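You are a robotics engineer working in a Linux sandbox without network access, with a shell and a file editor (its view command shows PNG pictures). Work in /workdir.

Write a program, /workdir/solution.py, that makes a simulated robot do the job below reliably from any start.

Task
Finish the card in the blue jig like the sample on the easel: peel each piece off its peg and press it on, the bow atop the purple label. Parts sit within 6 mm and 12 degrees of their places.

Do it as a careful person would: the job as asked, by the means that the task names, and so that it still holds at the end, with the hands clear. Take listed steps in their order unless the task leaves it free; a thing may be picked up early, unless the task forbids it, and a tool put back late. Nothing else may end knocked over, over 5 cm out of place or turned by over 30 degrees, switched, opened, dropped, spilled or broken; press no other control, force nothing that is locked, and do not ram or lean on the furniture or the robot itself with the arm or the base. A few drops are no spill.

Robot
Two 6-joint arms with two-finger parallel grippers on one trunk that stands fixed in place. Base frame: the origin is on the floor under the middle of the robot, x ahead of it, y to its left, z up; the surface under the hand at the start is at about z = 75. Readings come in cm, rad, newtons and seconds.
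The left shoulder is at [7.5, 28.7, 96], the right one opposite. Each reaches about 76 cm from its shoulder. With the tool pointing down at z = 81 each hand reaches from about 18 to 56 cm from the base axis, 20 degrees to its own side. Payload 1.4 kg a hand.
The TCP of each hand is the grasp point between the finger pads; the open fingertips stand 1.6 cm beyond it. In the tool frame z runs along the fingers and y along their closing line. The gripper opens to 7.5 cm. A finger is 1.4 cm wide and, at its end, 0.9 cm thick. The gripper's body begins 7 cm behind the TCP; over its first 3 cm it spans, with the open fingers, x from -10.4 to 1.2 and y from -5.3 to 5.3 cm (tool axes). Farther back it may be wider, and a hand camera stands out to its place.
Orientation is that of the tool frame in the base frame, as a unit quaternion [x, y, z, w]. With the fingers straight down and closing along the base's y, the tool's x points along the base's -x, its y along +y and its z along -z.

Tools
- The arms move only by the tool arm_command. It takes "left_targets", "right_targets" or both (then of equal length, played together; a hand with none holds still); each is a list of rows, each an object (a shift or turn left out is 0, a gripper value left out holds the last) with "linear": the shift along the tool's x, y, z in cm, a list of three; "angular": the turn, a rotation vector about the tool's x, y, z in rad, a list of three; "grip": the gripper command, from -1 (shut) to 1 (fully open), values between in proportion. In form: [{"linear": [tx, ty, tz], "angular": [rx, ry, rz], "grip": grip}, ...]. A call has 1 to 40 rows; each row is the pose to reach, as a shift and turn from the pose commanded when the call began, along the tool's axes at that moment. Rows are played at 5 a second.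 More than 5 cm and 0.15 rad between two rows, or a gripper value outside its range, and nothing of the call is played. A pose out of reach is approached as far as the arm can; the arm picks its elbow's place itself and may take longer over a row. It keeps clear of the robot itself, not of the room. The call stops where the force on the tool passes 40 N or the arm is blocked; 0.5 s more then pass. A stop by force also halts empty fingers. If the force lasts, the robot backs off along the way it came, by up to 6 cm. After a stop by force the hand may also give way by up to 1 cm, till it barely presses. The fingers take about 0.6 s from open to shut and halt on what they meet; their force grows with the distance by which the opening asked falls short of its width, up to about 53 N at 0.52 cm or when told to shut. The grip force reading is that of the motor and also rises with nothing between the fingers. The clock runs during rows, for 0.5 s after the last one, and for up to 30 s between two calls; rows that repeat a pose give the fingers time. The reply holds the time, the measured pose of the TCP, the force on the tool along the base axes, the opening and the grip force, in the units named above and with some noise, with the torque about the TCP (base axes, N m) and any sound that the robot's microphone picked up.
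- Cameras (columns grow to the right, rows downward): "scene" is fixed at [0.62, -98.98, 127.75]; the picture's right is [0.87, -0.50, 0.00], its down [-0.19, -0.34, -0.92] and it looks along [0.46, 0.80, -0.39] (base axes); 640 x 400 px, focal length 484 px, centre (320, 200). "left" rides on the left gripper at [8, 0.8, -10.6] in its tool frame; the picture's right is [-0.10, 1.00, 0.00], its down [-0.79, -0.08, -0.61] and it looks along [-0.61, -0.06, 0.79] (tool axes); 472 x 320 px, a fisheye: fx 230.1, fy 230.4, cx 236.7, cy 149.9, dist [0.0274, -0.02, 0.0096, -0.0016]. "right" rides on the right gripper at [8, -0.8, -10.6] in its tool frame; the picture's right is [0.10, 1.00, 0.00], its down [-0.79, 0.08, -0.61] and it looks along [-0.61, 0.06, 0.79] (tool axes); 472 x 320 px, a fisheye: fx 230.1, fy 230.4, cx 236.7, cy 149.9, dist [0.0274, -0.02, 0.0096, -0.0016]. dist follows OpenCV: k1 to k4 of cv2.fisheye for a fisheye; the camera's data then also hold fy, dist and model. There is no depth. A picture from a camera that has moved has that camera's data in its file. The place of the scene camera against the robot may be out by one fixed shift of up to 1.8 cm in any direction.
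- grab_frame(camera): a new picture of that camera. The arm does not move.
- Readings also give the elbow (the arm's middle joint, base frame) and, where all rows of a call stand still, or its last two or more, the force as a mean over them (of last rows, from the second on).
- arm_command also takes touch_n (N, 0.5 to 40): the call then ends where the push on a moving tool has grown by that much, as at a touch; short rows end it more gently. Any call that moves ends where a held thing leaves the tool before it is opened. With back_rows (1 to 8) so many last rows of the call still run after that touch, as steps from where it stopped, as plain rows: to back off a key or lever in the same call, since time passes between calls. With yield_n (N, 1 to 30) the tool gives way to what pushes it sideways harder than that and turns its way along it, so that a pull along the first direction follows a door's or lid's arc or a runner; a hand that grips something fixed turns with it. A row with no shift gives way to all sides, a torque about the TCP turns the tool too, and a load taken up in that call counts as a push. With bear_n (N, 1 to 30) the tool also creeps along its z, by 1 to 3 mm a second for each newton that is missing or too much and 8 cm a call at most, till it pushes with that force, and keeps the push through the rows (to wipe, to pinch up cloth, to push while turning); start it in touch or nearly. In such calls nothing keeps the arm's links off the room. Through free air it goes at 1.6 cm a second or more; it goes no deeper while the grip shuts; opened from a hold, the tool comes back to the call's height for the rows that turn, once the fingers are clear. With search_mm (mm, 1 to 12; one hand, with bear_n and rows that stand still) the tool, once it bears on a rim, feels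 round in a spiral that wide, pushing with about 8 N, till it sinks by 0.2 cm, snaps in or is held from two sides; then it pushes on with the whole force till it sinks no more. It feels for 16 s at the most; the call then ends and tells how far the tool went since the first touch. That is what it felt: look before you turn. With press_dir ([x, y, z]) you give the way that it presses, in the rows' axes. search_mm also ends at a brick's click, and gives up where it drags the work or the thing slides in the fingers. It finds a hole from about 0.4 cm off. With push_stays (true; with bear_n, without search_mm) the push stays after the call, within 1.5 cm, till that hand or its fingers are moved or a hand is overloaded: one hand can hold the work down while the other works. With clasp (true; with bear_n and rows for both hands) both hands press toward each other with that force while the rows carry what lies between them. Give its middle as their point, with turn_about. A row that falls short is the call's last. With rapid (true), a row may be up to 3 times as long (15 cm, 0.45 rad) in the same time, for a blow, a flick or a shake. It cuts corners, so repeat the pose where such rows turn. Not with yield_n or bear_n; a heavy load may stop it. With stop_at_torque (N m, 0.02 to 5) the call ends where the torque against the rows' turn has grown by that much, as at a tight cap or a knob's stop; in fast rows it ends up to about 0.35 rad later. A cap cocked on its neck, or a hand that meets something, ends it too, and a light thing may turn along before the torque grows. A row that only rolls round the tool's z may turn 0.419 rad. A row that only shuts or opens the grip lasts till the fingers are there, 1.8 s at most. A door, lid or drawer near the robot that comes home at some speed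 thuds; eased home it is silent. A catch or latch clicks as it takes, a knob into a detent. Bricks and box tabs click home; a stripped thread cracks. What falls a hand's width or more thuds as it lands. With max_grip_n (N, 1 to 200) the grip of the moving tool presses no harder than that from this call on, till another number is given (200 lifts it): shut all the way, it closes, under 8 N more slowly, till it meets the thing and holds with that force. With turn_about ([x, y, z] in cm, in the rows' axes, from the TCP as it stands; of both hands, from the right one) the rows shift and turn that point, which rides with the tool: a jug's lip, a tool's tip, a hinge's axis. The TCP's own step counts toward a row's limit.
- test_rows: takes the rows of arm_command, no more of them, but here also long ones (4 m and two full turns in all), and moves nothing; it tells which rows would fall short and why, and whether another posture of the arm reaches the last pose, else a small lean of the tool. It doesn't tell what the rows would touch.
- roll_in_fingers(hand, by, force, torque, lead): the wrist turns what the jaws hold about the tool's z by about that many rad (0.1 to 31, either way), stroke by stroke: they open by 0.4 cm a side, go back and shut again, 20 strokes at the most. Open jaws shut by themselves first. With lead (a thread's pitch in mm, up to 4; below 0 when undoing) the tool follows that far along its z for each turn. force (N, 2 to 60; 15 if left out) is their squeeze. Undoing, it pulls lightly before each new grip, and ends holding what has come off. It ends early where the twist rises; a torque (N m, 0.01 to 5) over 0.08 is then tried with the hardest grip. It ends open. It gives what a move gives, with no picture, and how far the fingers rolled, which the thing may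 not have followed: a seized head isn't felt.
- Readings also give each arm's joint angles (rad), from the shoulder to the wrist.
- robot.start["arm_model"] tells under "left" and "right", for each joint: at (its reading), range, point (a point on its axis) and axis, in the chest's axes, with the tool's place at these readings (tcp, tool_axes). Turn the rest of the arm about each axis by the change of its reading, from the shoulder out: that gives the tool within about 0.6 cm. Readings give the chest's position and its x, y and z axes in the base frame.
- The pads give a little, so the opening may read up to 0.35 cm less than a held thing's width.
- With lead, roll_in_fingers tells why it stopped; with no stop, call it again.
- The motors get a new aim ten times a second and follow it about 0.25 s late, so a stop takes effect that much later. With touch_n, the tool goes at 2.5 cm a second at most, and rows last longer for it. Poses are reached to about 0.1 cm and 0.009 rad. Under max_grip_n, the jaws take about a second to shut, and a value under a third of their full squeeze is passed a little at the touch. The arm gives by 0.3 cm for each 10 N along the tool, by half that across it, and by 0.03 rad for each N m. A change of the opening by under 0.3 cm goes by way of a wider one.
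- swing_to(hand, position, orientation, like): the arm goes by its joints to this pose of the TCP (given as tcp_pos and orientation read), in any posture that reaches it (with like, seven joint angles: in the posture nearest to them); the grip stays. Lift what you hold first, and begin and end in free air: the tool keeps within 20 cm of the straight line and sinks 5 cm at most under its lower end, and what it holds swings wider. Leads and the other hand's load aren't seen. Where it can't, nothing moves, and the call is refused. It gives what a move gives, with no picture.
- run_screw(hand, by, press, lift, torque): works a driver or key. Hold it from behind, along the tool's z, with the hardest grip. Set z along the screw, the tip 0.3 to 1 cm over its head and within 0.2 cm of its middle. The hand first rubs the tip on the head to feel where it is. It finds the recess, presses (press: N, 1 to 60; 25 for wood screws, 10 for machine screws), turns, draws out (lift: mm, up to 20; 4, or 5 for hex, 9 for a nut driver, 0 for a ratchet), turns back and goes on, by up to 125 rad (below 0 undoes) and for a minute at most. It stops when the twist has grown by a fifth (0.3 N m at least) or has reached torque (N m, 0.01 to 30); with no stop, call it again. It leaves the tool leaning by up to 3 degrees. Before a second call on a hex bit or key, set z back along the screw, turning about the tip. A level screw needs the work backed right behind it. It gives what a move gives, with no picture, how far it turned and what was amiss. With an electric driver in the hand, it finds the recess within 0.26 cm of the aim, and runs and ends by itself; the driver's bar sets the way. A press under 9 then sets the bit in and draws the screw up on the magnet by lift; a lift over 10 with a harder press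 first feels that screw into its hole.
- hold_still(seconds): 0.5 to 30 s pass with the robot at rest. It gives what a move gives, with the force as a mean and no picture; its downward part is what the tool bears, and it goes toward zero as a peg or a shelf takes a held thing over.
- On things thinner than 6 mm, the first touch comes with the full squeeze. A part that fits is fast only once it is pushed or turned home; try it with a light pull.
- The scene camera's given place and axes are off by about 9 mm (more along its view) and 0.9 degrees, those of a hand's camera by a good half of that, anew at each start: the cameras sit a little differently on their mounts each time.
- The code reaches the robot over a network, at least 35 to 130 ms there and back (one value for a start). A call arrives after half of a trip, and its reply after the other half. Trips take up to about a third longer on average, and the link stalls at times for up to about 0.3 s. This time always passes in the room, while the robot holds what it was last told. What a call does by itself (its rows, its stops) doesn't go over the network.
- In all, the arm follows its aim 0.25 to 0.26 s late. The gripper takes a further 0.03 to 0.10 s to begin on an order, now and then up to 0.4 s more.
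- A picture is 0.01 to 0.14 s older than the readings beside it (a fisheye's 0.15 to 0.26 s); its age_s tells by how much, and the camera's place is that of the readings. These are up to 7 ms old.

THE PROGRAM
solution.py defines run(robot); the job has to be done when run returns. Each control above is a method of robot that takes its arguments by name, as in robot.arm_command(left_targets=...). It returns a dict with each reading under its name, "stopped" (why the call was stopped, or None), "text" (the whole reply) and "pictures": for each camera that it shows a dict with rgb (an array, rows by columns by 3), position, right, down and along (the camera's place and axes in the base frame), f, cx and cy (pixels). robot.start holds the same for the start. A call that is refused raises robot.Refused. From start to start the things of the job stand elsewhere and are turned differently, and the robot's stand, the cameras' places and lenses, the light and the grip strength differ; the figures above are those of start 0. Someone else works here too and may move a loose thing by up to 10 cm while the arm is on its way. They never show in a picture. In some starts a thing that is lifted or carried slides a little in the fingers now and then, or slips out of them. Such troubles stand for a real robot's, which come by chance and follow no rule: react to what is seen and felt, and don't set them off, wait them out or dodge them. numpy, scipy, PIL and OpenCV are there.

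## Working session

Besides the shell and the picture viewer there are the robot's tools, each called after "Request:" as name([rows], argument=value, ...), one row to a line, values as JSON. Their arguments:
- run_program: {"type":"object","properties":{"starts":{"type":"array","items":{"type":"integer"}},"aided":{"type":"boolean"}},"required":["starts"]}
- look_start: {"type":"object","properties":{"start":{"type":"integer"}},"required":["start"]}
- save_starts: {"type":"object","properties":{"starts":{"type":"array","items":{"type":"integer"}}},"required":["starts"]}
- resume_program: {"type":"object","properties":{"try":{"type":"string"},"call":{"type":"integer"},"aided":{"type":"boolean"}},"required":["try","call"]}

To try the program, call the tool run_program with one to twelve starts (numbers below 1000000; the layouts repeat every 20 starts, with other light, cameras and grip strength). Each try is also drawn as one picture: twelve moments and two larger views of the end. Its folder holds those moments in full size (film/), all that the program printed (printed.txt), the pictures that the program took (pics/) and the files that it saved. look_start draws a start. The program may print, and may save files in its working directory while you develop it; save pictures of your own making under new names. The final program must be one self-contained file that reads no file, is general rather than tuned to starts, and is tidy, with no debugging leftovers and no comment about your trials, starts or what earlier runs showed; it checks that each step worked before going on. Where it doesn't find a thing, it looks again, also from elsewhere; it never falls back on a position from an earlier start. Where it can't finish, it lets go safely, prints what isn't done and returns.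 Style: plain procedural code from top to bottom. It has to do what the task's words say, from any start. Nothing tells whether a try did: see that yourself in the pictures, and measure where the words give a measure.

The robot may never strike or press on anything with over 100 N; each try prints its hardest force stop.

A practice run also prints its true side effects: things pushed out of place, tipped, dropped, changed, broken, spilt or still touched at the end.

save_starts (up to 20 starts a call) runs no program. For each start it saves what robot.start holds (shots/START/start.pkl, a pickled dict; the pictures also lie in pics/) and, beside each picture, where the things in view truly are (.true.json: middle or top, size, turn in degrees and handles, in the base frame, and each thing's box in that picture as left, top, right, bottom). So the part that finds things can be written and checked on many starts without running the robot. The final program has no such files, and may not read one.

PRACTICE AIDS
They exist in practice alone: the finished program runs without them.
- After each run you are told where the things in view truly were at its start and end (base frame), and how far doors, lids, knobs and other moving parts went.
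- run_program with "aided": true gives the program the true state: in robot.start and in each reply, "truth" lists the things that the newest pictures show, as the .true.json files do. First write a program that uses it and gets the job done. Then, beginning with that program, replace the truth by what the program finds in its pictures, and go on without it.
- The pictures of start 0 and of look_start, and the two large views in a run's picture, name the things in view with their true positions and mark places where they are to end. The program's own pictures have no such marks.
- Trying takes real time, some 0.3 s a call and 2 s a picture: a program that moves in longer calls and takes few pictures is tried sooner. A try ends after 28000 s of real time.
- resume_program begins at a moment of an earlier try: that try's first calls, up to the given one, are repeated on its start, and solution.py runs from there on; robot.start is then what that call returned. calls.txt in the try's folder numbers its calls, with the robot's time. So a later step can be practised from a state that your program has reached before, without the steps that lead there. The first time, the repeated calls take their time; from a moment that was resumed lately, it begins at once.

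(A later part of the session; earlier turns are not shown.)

```bash
cd /workdir && cat src/30_camera.py src/40_map.py
```

```text
# ---------------------------------------------------------------- the hand cameras

def project(view, camera, points):
    """Pixels of points, by the fisheye model."""
    X = (points - camera[:3, 3]) @ camera[:3, :3]
    radius = np.hypot(X[..., 0], X[..., 1]) + 1e-9
    angle = np.arctan2(radius, X[..., 2])
    scale = angle * np.polyval([*view["dist"][::-1], 1], angle ** 2) / radius
    return np.stack([view["cx"] + view["f"] * scale * X[..., 0], view["cy"] + view["fy"] * scale * X[..., 1]], -1)


def sample(image, pixels):
    return cv2.remap(image, pixels.astype(np.float32), None, cv2.INTER_LINEAR)


def as_view(w, hand, reply):
    picture = reply["pictures"][hand]
    return dict(picture, hand=hand, q=joints(w, hand), gap=gap(w, hand), image=picture["rgb"].astype(np.float32))


def snap(w, hand):
    return as_view(w, hand, w["robot"].grab_frame(camera=hand))


def free_pixels(view, mount):
    """1 where the picture shows the room, 0 on the gripper and outside the lens."""
    rows, columns = np.indices(view["image"].shape[:2])
    free = (np.hypot(columns - view["cx"], rows - view["cy"]) < 240).astype(np.float32)
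    for side in (-1, 1):
        for part in FINGER_PARTS:
            outline = project(view, mount, (np.array(part) + [0, view["gap"] / 2, 0]) * [1, side, 1])
            cv2.fillConvexPoly(free, cv2.convexHull(outline.round().astype(np.int32)), 0)
    free[int(project(view, mount, np.array(BODY_EDGE))[1]):] = 0
    return cv2.erode(free, np.ones((3, 3)), borderValue=0)


def table_pixels(w, view):
    """1 where the picture shows the table, 0 on the gripper, the slab and the floor."""
    rows, columns = np.indices(view["free"].shape)
    x, y = (columns - view["cx"]) / view["f"], (rows - view["cy"]) / view["fy"]
    radius = np.hypot(x, y) + 1e-9
    angle = radius / np.polyval([*view["dist"][::-1], 1], radius ** 2)
    rays = np.dstack([x * np.sin(angle) / radius, y * np.sin(angle) / radius, np.cos(angle)]) @ view["camera"][:3, :3].T
    eye = view["camera"][:3, 3]
    points = eye - rays * eye[2] / np.minimum(rays[..., 2:], -0.01)
    return view["free"] * (points[..., 1] > TABLE_EDGE) * in_sight(w, eye, points)


def edge_profiles(view, camera, points, along, reach):
    """Pixel lines across the model's edges, in half-pixel steps, with their directions."""
    pixels = project(view, camera, points)
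    tangent = project(view, camera, points + 0.02 * along) - pixels
    normal = tangent[:, ::-1] * [-1, 1] / np.linalg.norm(tangent, axis=1)[:, None]
    steps = np.arange(-reach - 3, reach + 3.1, 0.5)
    return pixels[:, None] + steps[:, None] * normal[:, None], normal, np.exp(-0.5 * (steps[6:-6] / reach) ** 2)


def edge_pixels(image, lines, normal, best):
    """The place of the colour step, to a fraction of a pixel, in the best window of each line."""
    window = lines[np.arange(len(lines))[:, None], best[:, None] + np.arange(13)]
    colours = sample(image, window)
    rise = colours[:, -1:] - colours[:, :1]
    share = ((colours - colours[:, :1]) * rise).sum(-1) / ((rise ** 2).sum(-1) + 1e-6)
    return window[:, 0] + 0.5 * (12.5 - np.clip(share, 0, 1).sum(1))[:, None] * normal


def fit_edges(view, prior, spread, reaches, find_edges):
    """The camera pose near the prior that lays a model on its edges, and how many of them then agree."""
    x, agree = np.zeros(6), 0
    for reach in reaches:
        points, pixels, normal = find_edges(nudge(prior, x), reach)

        def miss(x):
            return ((project(view, nudge(prior, x), points) - pixels) * normal).sum(1)

        x = least_squares(lambda x: np.r_[soft(miss(x), reach / 5), x / np.repeat(spread, 3)], x, max_nfev=8).x
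        agree = int((np.abs(miss(x)) < 0.8).sum())
    return nudge(prior, x), agree


def calibrate_mount(w, hand, views):
    """The camera's true pose on the hand, from the dark fingers' outline against the brightest background."""
    view = views[0]
    read = pose(np.array([view["right"], view["down"], view["along"]]).T, view["position"])
    prior = inv(read_tips(w, hand, view["q"])[0]) @ read
    prior[:3, :3] = turn(rotation_vector(np.array(CAMERA_AXES[hand]).T))
    image = np.max([v["image"] for v in views], 0)
    grey = image.mean(2) * 200 / np.percentile(image.mean(2), 85)
    points, along = [], []
    for side in (-1, 1):
        corners = (np.array(FINGER_OUTLINE) + [0, view["gap"] / 2, 0]) * [1, side, 1]
        for a, b in zip(corners, corners[1:]):
            count = int(np.clip(6 * np.linalg.norm(b - a), 2, 11))
            points += [a + (b - a) * (i + 0.5) / count for i in range(count)]
            along += [side * (a - b)] * count
    points, along = np.array(points), np.array(along)

    def find_edges(camera, reach):
        lines, normal, near = edge_profiles(view, camera, points, along, reach)
        g = sample(grey, lines)
        score = (g[:, 8:-4] - g[:, 4:-8]) * (g[:, :-12] < 105) * (g[:, 12:] > g[:, :-12] + 45) * near
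        good = score.max(1) > 10
        return points[good], edge_pixels(image, lines, normal, score.argmax(1))[good], normal[good]

    w["mount"][hand], agree = fit_edges(view, prior, (0.004, 0.2), (18, 12, 7, 4, 3), find_edges)
    return agree > 0.5 * len(points)


def tint(colour):
    """Two hue values and, weighted less, the brightness."""
    log = np.log(np.asarray(colour, np.float32) + 15)
    return np.stack([log[..., 0] - log[..., 1], log[..., 2] - log[..., 1], 0.3 * log.mean(-1)], -1)


def station_edges():
    """Points along the edges of plates and peg tops: x, y, top, foot, outward x and y, colours in and out."""
    edges = []
    for inner, outer, bounds, top, foot in PLATES:
        corners = box(*bounds)
        for a, b in zip(corners, np.roll(corners, -1, 0)):
            length = np.linalg.norm(b - a)
            edges += [[*(a + (b - a) * s / length), top, foot, *((b - a)[::-1] * [1, -1] / length),
                       *COLOURS[inner], *COLOURS[outer]] for s in np.arange(0.3, length - 0.2, 0.5)]
    edges += [[*(peg + PEG_RADIUS * out), PEG_TOP, PEG_TOP, *out, *COLOURS["white"], *COLOURS["wood"]]
              for peg in PEGS for out in oval(0, 0, 1, 1)[::4]]
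    return np.array(edges)


def locate_camera(w, view, prior, spread, reaches):
    """The camera's pose in the card's frame, from the station's edges."""
    tints, edges = tint(cv2.GaussianBlur(view["image"], (0, 0), 0.7)), w["edges"]
    inner, outer = (tint(np.minimum(view["gain"] * edges[:, None, i:i + 3], 255)) for i in (6, 9))
    change, outward = outer - inner, np.c_[edges[:, 4:6], np.zeros(len(edges))]

    def find_edges(camera, reach):
        points = edges[:, :3].copy()
        facing = ((camera[:3, 3] - points) * outward).sum(1) > 0
        points[facing, 2] = edges[facing, 3]
        lines, normal, near = edge_profiles(view, camera, points, np.cross(UP, outward), reach)
        t, free = sample(tints, lines), sample(view["free"], lines) > 0.99
        jump = t[:, 12:] - t[:, :-12]
        alike = (jump * change).sum(-1) > 0.75 * np.linalg.norm(jump, axis=-1) * np.linalg.norm(change, axis=-1)
        level = (t * change).sum(-1) / ((change ** 2).sum(-1) + 1e-4)
        inside = np.exp(-((t[:, :-12] - inner) ** 2).sum(-1) / 0.18)
        score = (level[:, 8:-4] - level[:, 4:-8]) * alike * inside * free[:, 12:] * free[:, :-12] * near
        good = score.max(1) > 0.1
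        return points[good], edge_pixels(view["image"], lines, normal, score.argmax(1))[good], normal[good]

    return fit_edges(view, prior, spread, reaches, find_edges)


def picture_gain(view, camera):
    """Brightness and colour cast of a picture, from the jig, the board and the mat."""
    points = lattice(np.arange(-12, 34.5, 0.4), np.arange(-11, 12.5, 0.4), 0.5)
    pixels = project(view, camera, points)
    colours, open_ = sample(view["image"], pixels), sample(view["free"], pixels) > 0.99
    ratios = [np.ones((20, 3))]
    for name, _, (x0, x1, y0, y1), _, _ in PLATES[1:]:
        within = (x0 < points[..., 0]) & (points[..., 0] < x1) & (y0 < points[..., 1]) & (points[..., 1] < y1)
        alike = np.linalg.norm((tint(colours) - tint(COLOURS[name]))[..., :2], axis=-1) < 0.15
        ratios.append(colours[open_ & within & alike] / COLOURS[name])
    ratios = np.concatenate(ratios)
    return np.median(ratios / ratios.mean(1)[:, None], 0) * np.percentile(ratios.mean(1), 60)


def place_view(w, view):
    """Find where a picture was taken from, and learn from it how the arm's readings err."""
    hand, mount = view["hand"], w["mount"][view["hand"]]
    prior = true_tips(w, hand, view["q"])[0]
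    view["free"] = free_pixels(view, mount)
    view["gain"] = picture_gain(view, prior @ mount)
    edges = w["edges"][:, :3]
    shown = (sample(view["free"], project(view, prior @ mount, edges[None]))[0] > 0.99)
    enough = max(25, 0.4 * (shown & in_sight(w, (prior @ mount)[:3, 3], edges)).sum())
    camera, view["agree"] = locate_camera(w, view, prior @ mount, (0.012, 0.2), (12, 7, 4, 3))
    if view["agree"] < enough or not w["fit"][hand]["views"]:
        guesses = [nudge(prior, np.array([a, b, 0, 0, 0, 0])) for a in (-0.06, 0, 0.06) for b in (-0.06, 0, 0.06)]
        camera, view["agree"] = max((locate_camera(w, view, g @ mount, (0.05, 1.0), (24, 16, 10, 6, 4, 3))
                                     for g in guesses), key=lambda found: found[1])
        enough = max(enough, 100)
    view["located"], view["enough"] = view["agree"] >= enough, enough
    if view["located"]:
        learn_tips(w, hand, view["q"], camera @ inv(mount))
    view["tips"] = true_tips(w, hand, view["q"])[0]
    view["camera"] = view["tips"] @ mount
    return view


def look(w, hand):
    rest(w, hand)
    return place_view(w, snap(w, hand))


def guess_station(w, view):
    """Roughly where the jig and the board lie (base frame), by their colours, and how well they match."""
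    mount, cell = w["mount"][view["hand"]], 0.5
    ground = lattice(np.arange(-30, 110, cell), np.arange(-80, 80, cell), TABLE_Z)
    pixels = project(view, read_tips(w, view["hand"], view["q"])[0] @ mount, ground)
    tints, free = tint(sample(view["image"], pixels)), sample(free_pixels(view, mount), pixels)
    masks = {p[0]: np.exp(-((tints - tint(COLOURS[p[0]])) ** 2).sum(-1) / 0.04) * free for p in PLATES}
    best = (0.0, None)
    for yaw in np.radians(np.arange(-180, 180, 6)):
        plan = np.full((145, 145), -1, np.int16)
        for index in reversed(range(len(PLATES))):
            corners = box(*PLATES[index][2]) @ spin(yaw)[:2, :2].T
            cv2.fillConvexPoly(plan, (corners / cell + 72).round().astype(np.int32), index)
        score = sum(cv2.matchTemplate(masks[p[0]], np.float32(plan == i), cv2.TM_CCORR) / np.sqrt((plan == i).sum())
                    for i, p in enumerate(PLATES))
        _, value, _, (column, row) = cv2.minMaxLoc(score)
        if value > best[0]:
            best = (value, flat(*ground[row + 72, column + 72], yaw))
    return best


# ---------------------------------------------------------------- what is in the way

def paint(heights, outline, level):
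    """Raise the height map to a level within an outline."""
    corners = ((outline[:, :2] - MAP_ORIGIN) / CELL).round().astype(np.int32)
    inside = cv2.fillPoly(np.zeros(MAP_SHAPE, np.uint8), [corners], 1) > 0
    heights[inside] = np.maximum(heights[inside], level)


def height_at(heights, points):
    cells = np.clip((points[..., :2] - MAP_ORIGIN) / CELL + 0.5, 0, np.array(MAP_SHAPE[::-1]) - 1).astype(int)
    return heights[cells[..., 1], cells[..., 0]]


def draw_maps(w):
    """Heights of what a piece can lie on (ground), and of all that the hand must keep off (fixed)."""
    w["ground"] = np.zeros(MAP_SHAPE, np.float32)
    for _, _, bounds, top, _ in PLATES:
        paint(w["ground"], box(*bounds), top)
    for x, y in PEGS:
        paint(w["ground"], oval(x, y, PEG_RADIUS, PEG_RADIUS), PEG_TOP)
    w["fixed"] = w["ground"].copy()
    for bounds, top in KEEP_OUT + [EASEL_ROOM] * (w["easel"] is None):
        paint(w["fixed"], box(*bounds), top)
    for y in np.arange(-EASEL_Y, EASEL_Y, 0.4) if w["easel"] is not None else []:
        face = SAMPLE_MIDDLE[2] + (y - SAMPLE_MIDDLE[1]) * np.tan(SAMPLE_SLOPE)
        outline = np.c_[box(-EASEL_X, EASEL_X, y, EASEL_Y), np.zeros(4)]
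        paint(w["fixed"], carry(w["easel"], outline), min(face + 2.5, EASEL_TOP))
    redraw(w)


def widened(heights, margin):
    size = 2 * round(margin / CELL) + 1
    return cv2.dilate(heights, cv2.getStructuringElement(cv2.MORPH_ELLIPSE, (size, size)))


def obstacles(w, but=None):
    """Heights of the station and of the pieces that lie about, but for one."""
    heights = w["fixed"].copy()
    for piece in w["pieces"].values():
        if piece is not but and piece["pose"] is not None:
            outline = carry(piece["pose"], piece["outline"])
            paint(heights, outline, outline[:, 2].max() + piece["thick"] - piece["face"])
    return heights


def redraw(w):
    w["wide"] = widened(obstacles(w), 0.8)


def body_points():
    """Points round the gripper's body, the wrist and the camera."""
    rims = [((-10.4, 1.2, -5.3, 5.3), (8.6, 11.6)), ((-9, 1.2, -4, 4), (15, 20)), ((1.2, 9.7, -2.2, 2.2), (10.6, 15))]
    return np.concatenate([np.c_[rim, np.full(len(rim), -up)] for bounds, levels in rims for up in levels
                           for rim in [along_rim(box(*bounds), 1.6)]])


def finger_points(opening):
    """Points of both fingers' skins, the tips' first, for one opening or an array of openings."""
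    levels = [lattice(np.linspace(back, front, count), np.linspace(0, thick, rows), -up).reshape(-1, 3)
              for up, back, front, thick, count, rows in FINGER_LEVELS]
    points = np.concatenate(levels)[:, None] + np.multiply.outer(opening, [0, 0.5, 0])[..., None, None, :]
    return (points * [[1, 1, 1], [1, -1, 1]]).reshape(np.shape(opening) + (-1, 3))


def clearance(heights, poses, points):
    """How far each point of the hand is above the height map, at each pose."""
    placed = carry(poses, points)
    return placed[..., 2] - height_at(heights, placed)


def headroom(w, poses, hand):
    """The least height of the hand, and of what it holds, above anything within a margin."""
    points = [body_points(), finger_points(gap(w, hand)), w["load"].get(hand, np.zeros((0, 3)))]
    return clearance(w["wide"], poses, np.concatenate(points)).min(-1)


def slab_push(w, hand, q, spare=0.0):
    """How far ahead the hand must go from these joint angles to keep off the slab (below 0: it is clear)."""
    shell = [np.c_[box(*bounds), np.full(4, -up)] for bounds, levels in SHELL for up in levels]
    points = carry(read_tips(w, hand, q)[0], np.concatenate([finger_points(5.0), *shell]))
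    apart = np.maximum(points[..., 2] - SLAB_TOP, SLAB_BOTTOM - points[..., 2]).clip(0)
    reach = (SLAB_SPARE + spare) ** 2 - apart ** 2
    return np.where(reach > 0, SLAB_FRONT + np.sqrt(np.abs(reach)) - points[..., 0], -9).max(-1)


def off_slab(w, hand, path, spare=0.0):
    """The poses, moved ahead as far as the slab asks."""
    push = maximum_filter1d(slab_push(w, hand, joints_for(w, hand, path)[0], spare).clip(0), 3)
    return pose(np.eye(3), push[:, None] * w["station"][0, :3]) @ path


def above(w, hand, goal, height):
    return off_slab(w, hand, raised(goal, height)[None])[0]


def effort(w, hand, poses):
    """How awkward the poses are for an arm; inf where it cannot take them."""
    q, room = joints_for(w, hand, poses)
    push, across = slab_push(w, hand, q), -HANDS[hand] * (w["station"] @ poses)[..., 1, 3]
    cost = 10 * np.maximum(0, 0.2 - room) + 1.5 * np.maximum(0, push + 1) + 0.2 * np.maximum(0, across - 8)
    cost += 3 * np.maximum(0, 1.0 - q[..., 3]) + 0.15 * np.abs(q[..., 6])
    return np.where((room < 0) | (push > 0) | (clearance(w["wide"], poses, body_points()).min(-1) < 0.4), np.inf, cost)


def in_sight(w, eyes, points, spare=1.5):
    """Whether the robot's slab leaves the lines from eyes to points free."""
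    eyes, points = (p @ w["station"][:3, :3].T + w["station"][:3, 3] for p in (eyes, points))
    share = np.clip((eyes[..., 2] - SLAB_TOP) / (eyes[..., 2] - points[..., 2]), 0, 1)
    return eyes[..., 0] + share * (points[..., 0] - eyes[..., 0]) > SLAB_FRONT + spare


def blindness(w, hand, poses):
    """A cost for poses from which the camera sees too little of the station to tell where it is."""
    X = carry(inv(poses @ w["mount"][hand]), w["edges"][::4, :3])
    shown = (np.abs(X[..., 0]) < 1.2 * X[..., 2]) & (np.abs(X[..., 1] + 0.1 * X[..., 2]) < 0.6 * X[..., 2])
    return 3 * np.maximum(0, 1 - shown.sum(-1) / 30)
```

```bash
cd /workdir && cat src/45_pieces.py src/50_survey.py src/60_find.py
```

```text
# ---------------------------------------------------------------- the pieces
# A piece's frame lies in the middle of its printed face, with x to its right and y to its top.

def mirrored(half):
    return np.array(half + [(-x, y) for x, y in half[::-1]], float)


BAT = mirrored([(0.15, 0.78), (0.42, 1.25), (0.45, 0.41), (0.76, 0.5), (1.28, 1.22), (1.93, 0.74), (2.21, -0.39),
                (1.79, -0.2), (1.42, -0.78), (1.01, -0.5), (0.64, -1.05), (0.41, -0.92), (0.2, -1.22)])
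BOW = mirrored([(0.3, 0.58), (1.5, 0.95), (1.65, 0.95), (1.65, -0.07), (0.7, -0.05), (1.52, -0.52), (1.17, -0.6),
                (1.1, -0.96), (0.35, -0.1)])
BOW_LOOPS = np.c_[mirrored([(0.3, 0.58), (1.5, 0.95), (1.7, 0.95), (1.7, -0.1)]), np.zeros(8)]
BANNER = mirrored([(2.45, 0.79), (2.15, 0), (2.45, -0.79)])

# In the order of work: coloured parts, white border, thickness, height of the face, and place (x, y, on what).
PIECES = {
    "bat": ({"navy": BAT}, 0.17, 0.4, 0.4, (2.04, -1.89, [])),
    "banner": ({"orange": BANNER}, 0.03, 0.4, 0.4, (2.04, -4.84, [])),
    "pumpkin": ({"orange": oval(0, -1.58, 1.72, 1.14), "lilac": oval(-0.09, 0.29, 1.27, 0.84),
                 "green": oval(0, 1.62, 0.87, 0.64)}, 0.18, 0.4, 0.4, (-2.66, -3.16, [])),
    "moon": ({"yellow": oval(0, 0, 2.93, 2.93)}, 0.02, 0.4, 0.4, (0.16, 3.19, [])),
    "label": ({"purple": oval(0, 0, 1.78, 1.78)}, 0.02, 0.4, 0.4, (0.56, 2.9, ["moon"])),
    "bow": ({"dark": BOW}, 0.05, 0.8, 0.28, (0.56, 3.83, ["moon", "label"]))}
ROUND = ("moon", "label")

# Where the others can be gripped: the turn of the closing line from the piece's y (degrees), a point on it, and a cost.
GRIPS = {"pumpkin": [(90, 0, -1.4, 0.4), (0, 0.05, 1.4, 0.6)], "bat": [(90, 0, -0.1, 0), (0, 0, 0, 0)],
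         "banner": [(0, 0, 0, 0), (0, -1.2, 0, 0.4), (0, 1.2, 0, 0.4), (90, 0, 0, 0)],
         "bow": [(90, 0, 0.3, 0), (0, 0, 0, 0.8)]}

# Lettering that tells which way up a piece lies: top left corner, cell size (below 0 for dark ink), and ink.
LETTERING = {
    "label": ((-1.0, 0.2), 0.08, [
        "                          ",
        "   ...            .+      ",
        "  .+++           .#+.     ",
        " .++++.          +#+      ",
        " .+++..... .  ...##+.     ",
        " .+#++###+++++#+####++..  ",
        ".+..+##################+. ",
        ".#+.+##++######+##++###+. ",
        " ++.+#+......+.......##.  ",
        " ....++             .++   ",
        "     ..             ...   ",
        "                          ",
        "              ...         ",
        "              +#.         ",
        "         .   .##.         ",
        "        ...  +#+   .      ",
        "  .....++.++.###..++++.   ",
        " .++++#+#++#####++#####.  ",
        " .+##+++#+#############.  ",
        " .+++...++++++...++.+++   ",
        "                          "]),
    "banner": ((-1.8, 0.24), -0.06, [
        "                           ..             ...                ",
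        " ... .... .++. .+.  ..   .++++......+....++##+.+++..++...+.  ",
        " .++.+++..+##+.+++ .++. .+#++#++++++##++++###++###+.+##++#+  ",
        " .#####+.+###+.+#+ .++...#+..+#+########++###++###..+#####+  ",
        " .######++####++#+ .++..+#+..+#++#######+++#+.+##+..+#####+  ",
        " .##++##+#####++#+..+#+.+#+++++.+#######+.+#++++#++.+#####+  ",
        " .++..+++#+++#++##+++#++.+##+++..+#+++#+..+#+..+#+..++.+##+  ",
        "  ... ..........++++.+.. ..++.   .......  .++.........  .+.  ",
        "                 ..                                          "])}


def touched(rim, angle, offset):
    """Where the two fingers meet a rim, along a closing line."""
    local = rim @ spin(np.radians(angle))
    span = local[np.abs(local[:, 0] - offset) < 0.7, 1]
    return np.array([span.min(), span.max()]) if len(span) else np.full(2, np.nan)


def grips_of(name, outline, makeshift):
    """Frames with y along a closing line, and for each the piece's width there and a cost."""
    rim, grips = along_rim(BOW_LOOPS if name == "bow" else outline, 0.05), []
    ways = [(angle, 0, 0) for angle in range(0, 180, 15)] if name in ROUND else \
        [(angle + skew, spin(np.radians(angle + skew))[:2, 0] @ (x, y), cost + (skew / 9) ** 2)
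         for angle, x, y, cost in GRIPS[name] for skew in (0, -7, 7, -14, 14)]
    for angle, offset in product(range(0, 180, 5), np.arange(-1.2, 1.3, 0.4)) if makeshift else []:
        low, high = (touched(rim, angle, offset + 0.45) - touched(rim, angle, offset - 0.45)) / 0.9
        if abs(high - low) < 0.6 and abs(high + low) < 2.0:
            ways.append((angle, offset, 1 + 8 * abs(high - low) + 2 * abs(high + low) + 2 * abs(offset)))
    for angle, offset, cost in ways:
        span = touched(rim, angle, offset)
        grips += [(flat(0, 0, 0, np.radians(angle)) @ flat(offset, span.mean(), 0, half), np.ptp(span), cost)
                  for half in (0, np.pi)]
    return [np.array(column) for column in zip(*grips)]


def new_piece(name):
    parts, border, thick, face, (x, y, base) = PIECES[name]
    grid = lattice(*2 * [np.linspace(-3.6, 3.6, 73)])
    depth = {colour: np.array([[cv2.pointPolygonTest(np.float32(outline), (p[0], p[1]), True) for p in row]
                               for row in grid], np.float32) for colour, outline in parts.items()}
    corners = np.concatenate([*parts.values(), [(0.1, 2.75), (1.6, -0.28)] if name == "pumpkin" else [(0, 0)]])
    hull = cv2.convexHull(np.float32(corners[:, None] + oval(0, 0, border, border)).reshape(-1, 2))
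    hull = cv2.approxPolyDP(hull, 0.02, True)[:, 0]
    outline = np.c_[hull, np.zeros(len(hull))]
    goal = flat(x, y, PLATES[0][3] + sum(PIECES[below][2] for below in base) + face)
    return {"name": name, "grid": grid, "depth": depth, "outline": outline, "thick": thick, "face": face, "base": base,
            "goal": goal, "pose": None, "last": None, "pressed": False, "stuck": False,
            "hemmed": False, "tries": 0, "setbacks": 0, "failed": [], "waits": [], "refuted": []}


def colour_maps(w, view):
    """For each colour, how surely each pixel shows it; under "table", which pixels count."""
    if "maps" not in view:
        tints = tint(cv2.GaussianBlur(view["image"], (0, 0), 0.5))
        odds = np.array([np.exp(-((tints - tint(np.minimum(view["gain"] * rgb, 255))) ** 2).sum(-1) / 0.02)
                         for rgb in COLOURS.values()])
        maps = dict(zip(COLOURS, odds / (odds.sum(0) + 1e-3)))
        view["maps"] = dict(maps, dark=maps["black"] + maps["card"], navy=maps["navy"] + 0.7 * maps["black"],
                            table=np.float32(table_pixels(w, view)))
    return view["maps"]


def spot(w, view, piece, middle, reach, avoid):
    """The best match of a piece in the view, in a level area round a middle: score (up to 1) and pose."""
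    maps = colour_maps(w, view)
    points = lattice(*(np.arange(m - r - 3.6, m + r + 3.7, 0.2) for m, r in zip(middle, reach)), middle[2])
    pixels = project(view, view["camera"], points)
    shown = sample(maps["table"], pixels)
    planes = {colour: sample(maps[colour], pixels) for colour in piece["depth"]}
    places = points[18:-18, 18:-18]
    allowed = height_at(w["fixed"], places) == height_at(w["ground"], places)
    for point in avoid:
        allowed &= np.linalg.norm(places[..., :2] - point, axis=-1) > 1.8
    best = (-1.0, None)
    for yaw in [0] if piece["name"] in ROUND else np.arange(0, 360, 12):
        score, turning = 0, cv2.getRotationMatrix2D((36, 36), -yaw, 1)
        for colour, depth in piece["depth"].items():
            depth = cv2.warpAffine(depth, turning, (73, 73), borderValue=-1)[::2, ::2]
            inside, ring = np.float32(depth > 0), np.float32((depth < -0.1) & (depth > -0.7))
            score += cv2.matchTemplate(planes[colour] * shown, inside / inside.sum(), cv2.TM_CCORR)
            score -= cv2.matchTemplate(planes[colour] * (0.8 + 0.7 * shown), ring / ring.sum(), cv2.TM_CCORR)
        _, value, _, (column, row) = cv2.minMaxLoc(score * allowed / len(planes))
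        if value > best[0]:
            best = (value, flat(*places[row, column], np.radians(yaw)))
    return best


def fit_piece(w, views, piece, prior, spread, blurs=(0.3, 0.12)):
    """The pose that lays a piece on its colours in all the views; spread is the prior's, in the piece's axes.

    Also gives, for each view, the share of the piece's rim that is in sight and how well that part matches."""
    x, spread = np.zeros(7), np.array(spread) * [1, 1, 0.01 if piece["name"] in ROUND else 1, 1, 1, 1]
    for blur in blurs:
        terms, step = [], 1 + (blur > 0.2)
        for view in views:
            maps = colour_maps(w, view)
            sigma = 0.8 * blur * view["f"] / np.linalg.norm(view["camera"][:3, 3] - prior[:3, 3])
            table = cv2.GaussianBlur(maps["table"], (0, 0), sigma)
            for colour, depth in piece["depth"].items():
                rim = np.abs(depth[::step, ::step]) < 2 * blur + 0.1
                points = piece["grid"][::step, ::step][rim]
                seen = cv2.GaussianBlur(maps[colour] * maps["table"], (0, 0), sigma) / (table + 1e-3)
                pixels = project(view, view["camera"], carry(prior @ nudge(np.eye(4), x[:6]), points)[None])
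                terms.append((view, seen, points, depth[::step, ::step][rim], sample(table, pixels)[0] > 0.7))

        def misses(x):
            T = prior @ nudge(np.eye(4), x[:6])
            return [shown * (map_coordinates(seen, project(view, view["camera"], carry(T, points)).T[::-1], order=1)
                             - ndtr((depth + x[6]) / blur)) for view, seen, points, depth, shown in terms]

        x = least_squares(lambda x: np.r_[0.25 * soft(np.concatenate(misses(x)), 0.3), x / [*spread, 0.05]], x,
                          max_nfev=12).x
    sums = np.array([(len(term[4]), term[4].sum(), (miss ** 2).sum()) for term, miss in zip(terms, misses(x))])
    total, shown, wrong = sums.reshape(len(views), -1, 3).sum(1).T
    return prior @ nudge(np.eye(4), x[:6]), shown / total, 1 - (wrong + 1) / (0.4 * shown + 1)


def lettering_match(view, piece, poses):
    """How well the lettering matches the view (-1 to 1) at each of the poses, allowing for small shifts."""
    (left, top), cell, rows = LETTERING[piece["name"]]
    ink = np.float32([[np.sign(cell) * " .+#".index(c) for c in row] for row in rows])
    points = lattice(left + abs(cell) * np.arange(-2, ink.shape[1] + 2), top - abs(cell) * np.arange(-2, len(ink) + 2))
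    green = np.ascontiguousarray(view["image"][..., 1])
    patches = [sample(green, project(view, view["camera"], points @ T[:3, :3].T + T[:3, 3])) for T in poses]
    return np.array([cv2.matchTemplate(patch, ink, cv2.TM_CCOEFF_NORMED).max() for patch in patches])

# ---------------------------------------------------------------- looking round

def park(w, hand):
    travel(w, hand, inv(w["station"]) @ pose(pointing_down(0.0), [32, 38 * HANDS[hand], TABLE_Z + 22]))
    w["at_work"].discard(hand)


def take_turn(w, hand):
    """Clear the other hand away before this one works."""
    for other in w["at_work"] - {hand}:
        park(w, other)
    w["at_work"].add(hand)


def look_at(w, point, distance, earlier=(), way=-UP):
    """Look at a point from the best viewpoint of either hand, well aside from earlier views. Gives the view or None."""
    yaw, lean, ahead = (a.ravel() for a in np.meshgrid(np.radians(np.arange(0, 360, 15)), LEANS, [0.26, 0.45]))
    R = pointing_down(yaw, lean)
    sight = (R @ np.c_[-np.sin(ahead), 0 * ahead, np.cos(ahead)][..., None])[..., 0]
    eye, options = point - distance * sight, []
    cost = 3 * np.maximum(0, np.arccos(sight @ way) - 0.35) + 3 * ahead + 6 * ~in_sight(w, eye, point - [0, 1.5, 0])
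    lines = point - np.multiply.outer(np.arange(2, distance), sight)
    cost += 20 * ~in_sight(w, eye, point) + 4 * (lines[..., 2] < height_at(w["wide"], lines)).any(0)
    for view in earlier:
        line = point - view["camera"][:3, 3]
        cost += 10 * np.maximum(0, 0.6 - np.arccos(np.clip(sight @ line / np.linalg.norm(line), -1, 1)))
    for hand in HANDS:
        poses = pose(R, eye - R @ w["mount"][hand][:3, 3])
        turning = np.arccos(np.clip(R[:, :, 1] @ tips(w, hand)[:3, 1], -1, 1))
        total = cost + effort(w, hand, poses) + blindness(w, hand, poses) + 0.25 * turning + 1.5 * (hand not in w["at_work"])
        total[headroom(w, poses, hand) < 1.2] = np.inf
        options.append((total.min(), hand, poses[total.argmin()]))
    total, hand, goal = min(options, key=lambda option: option[0])
    if total == np.inf:
        return None
    take_turn(w, hand)
    travel(w, hand, goal)
    return look(w, hand)


def fitted_station(w, views):
    """The card's frame in the base frame, such that the fingertips were where the motors read them."""
    read = np.array([read_tips(w, v["hand"], v["q"])[0][:3, 3] for v in views])
    seen = np.array([v["tips"][:3, 3] for v in views])
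    a, b = ((p - p.mean(0)) @ [1, 1j, 0] for p in (read, seen))
    yaw = np.angle((a * b.conj()).sum() + np.exp(1j * heading(w["station"])))
    return flat(*(read.mean(0) - spin(yaw) @ seen.mean(0) - SAG * UP), yaw)


def find_station(w):
    """Calibrate both cameras and find the card's frame. Gives the pictures taken, or None."""
    views = [as_view(w, hand, w["start"]) for hand in HANDS]
    for stops in FIRST_LOOKS:
        for hand, side in HANDS.items():
            for x, y, yaw in stops:
                glide(w, hand, pose(pointing_down(side * yaw), [x, side * y, TABLE_Z + 21]), 4.0)
                rest(w, hand)
                views.append(snap(w, hand))
        if not all([calibrate_mount(w, hand, [v for v in views if v["hand"] == hand]) for hand in HANDS]):
            continue
        guesses = [guess_station(w, view) for view in views]
        order = np.argsort([-guess[0] for guess in guesses])
        w["station"], first = guesses[order[0]][1], views[order[0]]
        if place_view(w, first)["agree"] >= 200:
            for _ in range(2):
                w["station"] = fitted_station(w, [v for v in views if v.get("agree", 0) >= 100])
                w["fit"] = {hand: blank_fit() for hand in HANDS}
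                for index in order:
                    place_view(w, views[index])
            if all(w["fit"][hand]["views"] for hand in HANDS):
                return views
        w["station"], w["fit"] = np.eye(4), {hand: blank_fit() for hand in HANDS}
    return None


def easel_match(w, views, easels):
    """For each pose of the easel, how well the views show the sample on it (up to 1)."""
    rim = along_rim(box(*PLATES[0][2]), 1.0)
    marks = [("yellow", 0.4, oval(*PIECES["moon"][4][:2], 2.6, 2.6)[::4], 0.4),
             ("orange", 0.4, oval(*PIECES["banner"][4][:2], 1.8, 0.5)[::4], 0.2),
             ("dark", 0.0, 0.88 * rim, 0.4), ("dark", 0.0, 1.08 * rim, -0.4)]
    face, score = easels @ pose(turn([SAMPLE_SLOPE, 0, 0]), SAMPLE_MIDDLE), 0
    for colour, height, points, weight in marks:
        points, seen, shown = carry(face, np.c_[points, np.full(len(points), height)]), 0, 2
        for view in views:
            pixels = project(view, view["camera"], points)
            seen += sample(cv2.GaussianBlur(colour_maps(w, view)[colour], (0, 0), 2) * view["free"], pixels).sum(1)
            shown += sample(view["free"], pixels).sum(1)
        score += weight * seen / shown
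    return score


def find_easel(w):
    """Find where the easel stands, so that the hands can work beside it."""
    views, best = [], np.array([-17.0, 3.0, -0.1])
    for way in [(0, 0.45, -0.89), (0.2, 0.3, -0.93), (-0.3, 0.5, -0.81), (0, 0.1, -0.99)]:
        views += filter(None, [look_at(w, np.array([*best[:2], 7.0]), 24, way=np.array(way))])
        found = np.array([-18.0, 5.0, -0.1])
        for step, counts in [(1.0, (8, 14, 10)), (0.25, (4, 4, 4))]:
            offsets = np.stack(np.meshgrid(*(np.arange(-n, n + 1) for n in counts)), -1).reshape(-1, 3)
            x, y, yaw = (found + step * offsets * [1, 1, 0.08]).T
            match = easel_match(w, views, flat(x, y, 0, yaw))
            found = np.c_[x, y, yaw][np.argmax(match)]
        if np.max(match) > 0.2 and np.linalg.norm(found - best) < 1.0:
            w["easel"] = flat(found[0], found[1], 0, found[2])
            break
        best = found
    draw_maps(w)


def new_world(robot):
    return {"robot": robot, "start": robot.start, "reading": robot.start, "station": np.eye(4), "mount": {},
            "edges": station_edges(), "fit": {hand: blank_fit() for hand in HANDS},
            "easel": None, "load": {}, "at_work": set(HANDS), "searched": {}, "pieces": {name: new_piece(name) for name in PIECES}}



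# ---------------------------------------------------------------- finding the pieces

LOOSE, LEVEL = (0.3, 0.3, 0.3, 1.0, 1.0, 1.0), (1e-4, 1e-4, 0.3, 0.6, 0.6, 1e-3)


def upright(views, piece, T):
    """The pose turned so that the piece's lettering reads right."""
    if piece["name"] not in LETTERING:
        return T
    poses = T @ flat(0, 0, 0, np.radians(np.arange(0, 360, 2 if piece["name"] in ROUND else 180)))
    return poses[sum(lettering_match(view, piece, poses) for view in views).argmax()]


def bedded(w, views, piece, T):
    """The pose, laid flat if the piece lies on level ground."""
    rim = along_rim(piece["outline"], 0.3)
    around = height_at(obstacles(w, piece), carry(T, rim * np.linspace(0, 1.15, 9)[:, None, None]))
    under = around[:7]
    level, borne = under.max() + piece["face"], np.mean(under > under.max() - 0.05)
    height, tilt = T[2, 3] - level, np.arccos(min(T[2, 2], 1))
    alone = np.ptp(around) < 0.05 and abs(height) < 0.8
    doubt = 0.45 if piece["name"] == "bow" else 0.35 if borne > 0.9 else 0.12
    if alone or height > 1.0 or (borne > 0.5 and -0.3 < height < 0.16 and tilt < doubt):
        return fit_piece(w, views, piece, flat(T[0, 3], T[1, 3], level, heading(T)), LEVEL)[0]
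    return T


def recognise(w, views, piece, areas, avoid=()):
    """The pose of a piece from all the views that show it within the areas (middle, reach), and those views."""
    pumpkin = w["pieces"]["pumpkin"]["pose"]
    if piece["name"] == "banner" and pumpkin is not None:
        avoid = [*avoid, carry(pumpkin, np.array([[0, -1.5, 0]]))[0, :2]]
    spots = [(*spot(w, view, piece, *area, avoid), view) for view in views for area in areas]
    fits = [fit_piece(w, [view], piece, T, LOOSE[:5] + (0.3,))
            for score, T, view in sorted(spots, key=lambda found: -found[0])[:3] if score > 0.3]
    for T, shown, match in sorted(fits, key=lambda fit: -fit[2][0]):
        if shown[0] > 0.5 and match[0] > 0.8 and all(np.linalg.norm(T[:2, 3] - point) > 1.3 for point in avoid):
            T, shown, match = fit_piece(w, views, piece, T, LOOSE)
            good = [v for v, s, m in zip(views, shown, match) if s > 0.5 and m > 0.8]
            if good and len(good) < len(views):
                T = fit_piece(w, good, piece, T, LOOSE)[0]
            if good:
                return upright(good, piece, bedded(w, good, piece, T)), good
    return None, []


def find_missing(w, views):
    """Look through the views for the pieces whose places are not known."""
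    areas = [((20, 6, 0.7), (32, 19)), ((22, 0, PEG_TOP + 0.4), (9, 6))]
    for piece in reversed(w["pieces"].values()):
        if piece["pose"] is None:
            piece["pose"] = recognise(w, views, piece, areas, piece["refuted"])[0]
    redraw(w)
    return all(piece["pose"] is not None for piece in w["pieces"].values())


def search(w):
    """Look where the missing pieces were last seen, and then all over, until every piece is found."""
    views = []
    for x, y in [p["last"] for p in w["pieces"].values() if p["pose"] is None and p["last"]] + SURVEY:
        view = look_at(w, np.array([x, y, 0.0]), 24, w["searched"].setdefault((x, y), []))
        if view:
            w["searched"][x, y].append({"camera": view["camera"]})
            views.append(view)
            if find_missing(w, views[-2:]):
                return True
    for piece in w["pieces"].values():
        piece["refuted"].clear()
    return False


def lose(piece):
    piece.update(last=tuple(piece["pose"][:2, 3].round()), pose=None, pressed=False)


def keep_track(w, views, but):
    """Forget the places of pieces that the views show to be gone, and look for them in the same views."""
    for piece in w["pieces"].values():
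        if piece is not but and piece["pose"] is not None and not piece["pressed"]:
            T, shown, match = fit_piece(w, views, piece, piece["pose"], LOOSE)
            if (match[shown > 0.5] > 0.8).sum() > 1:
                piece["pose"] = bedded(w, views, piece, T)
            elif (shown > 0.8).any() and not (match > 0.7).any():
                lose(piece)
    find_missing(w, views)


def measure(w, piece):
    """Measure a piece from two sides. False if it is not where it was thought to be."""
    point, views, found = piece["pose"][:3, 3], [], None
    for _ in range(4):
        view = look_at(w, point, 17.5, views)
        if view is None:
            break
        views.append(view)
        found, good = recognise(w, views[-3:], piece, [(point, (3, 3))])
        if len(good) > 1 or (not good and len(views) > 1):
            break
        point = point if found is None else found[:3, 3]
    if views:
        lose(piece)
        piece["pose"] = found
        piece["refuted"] = [] if found is not None else [*piece["refuted"], point[:2]]
        keep_track(w, views[-2:], piece)
    return found is not None
```

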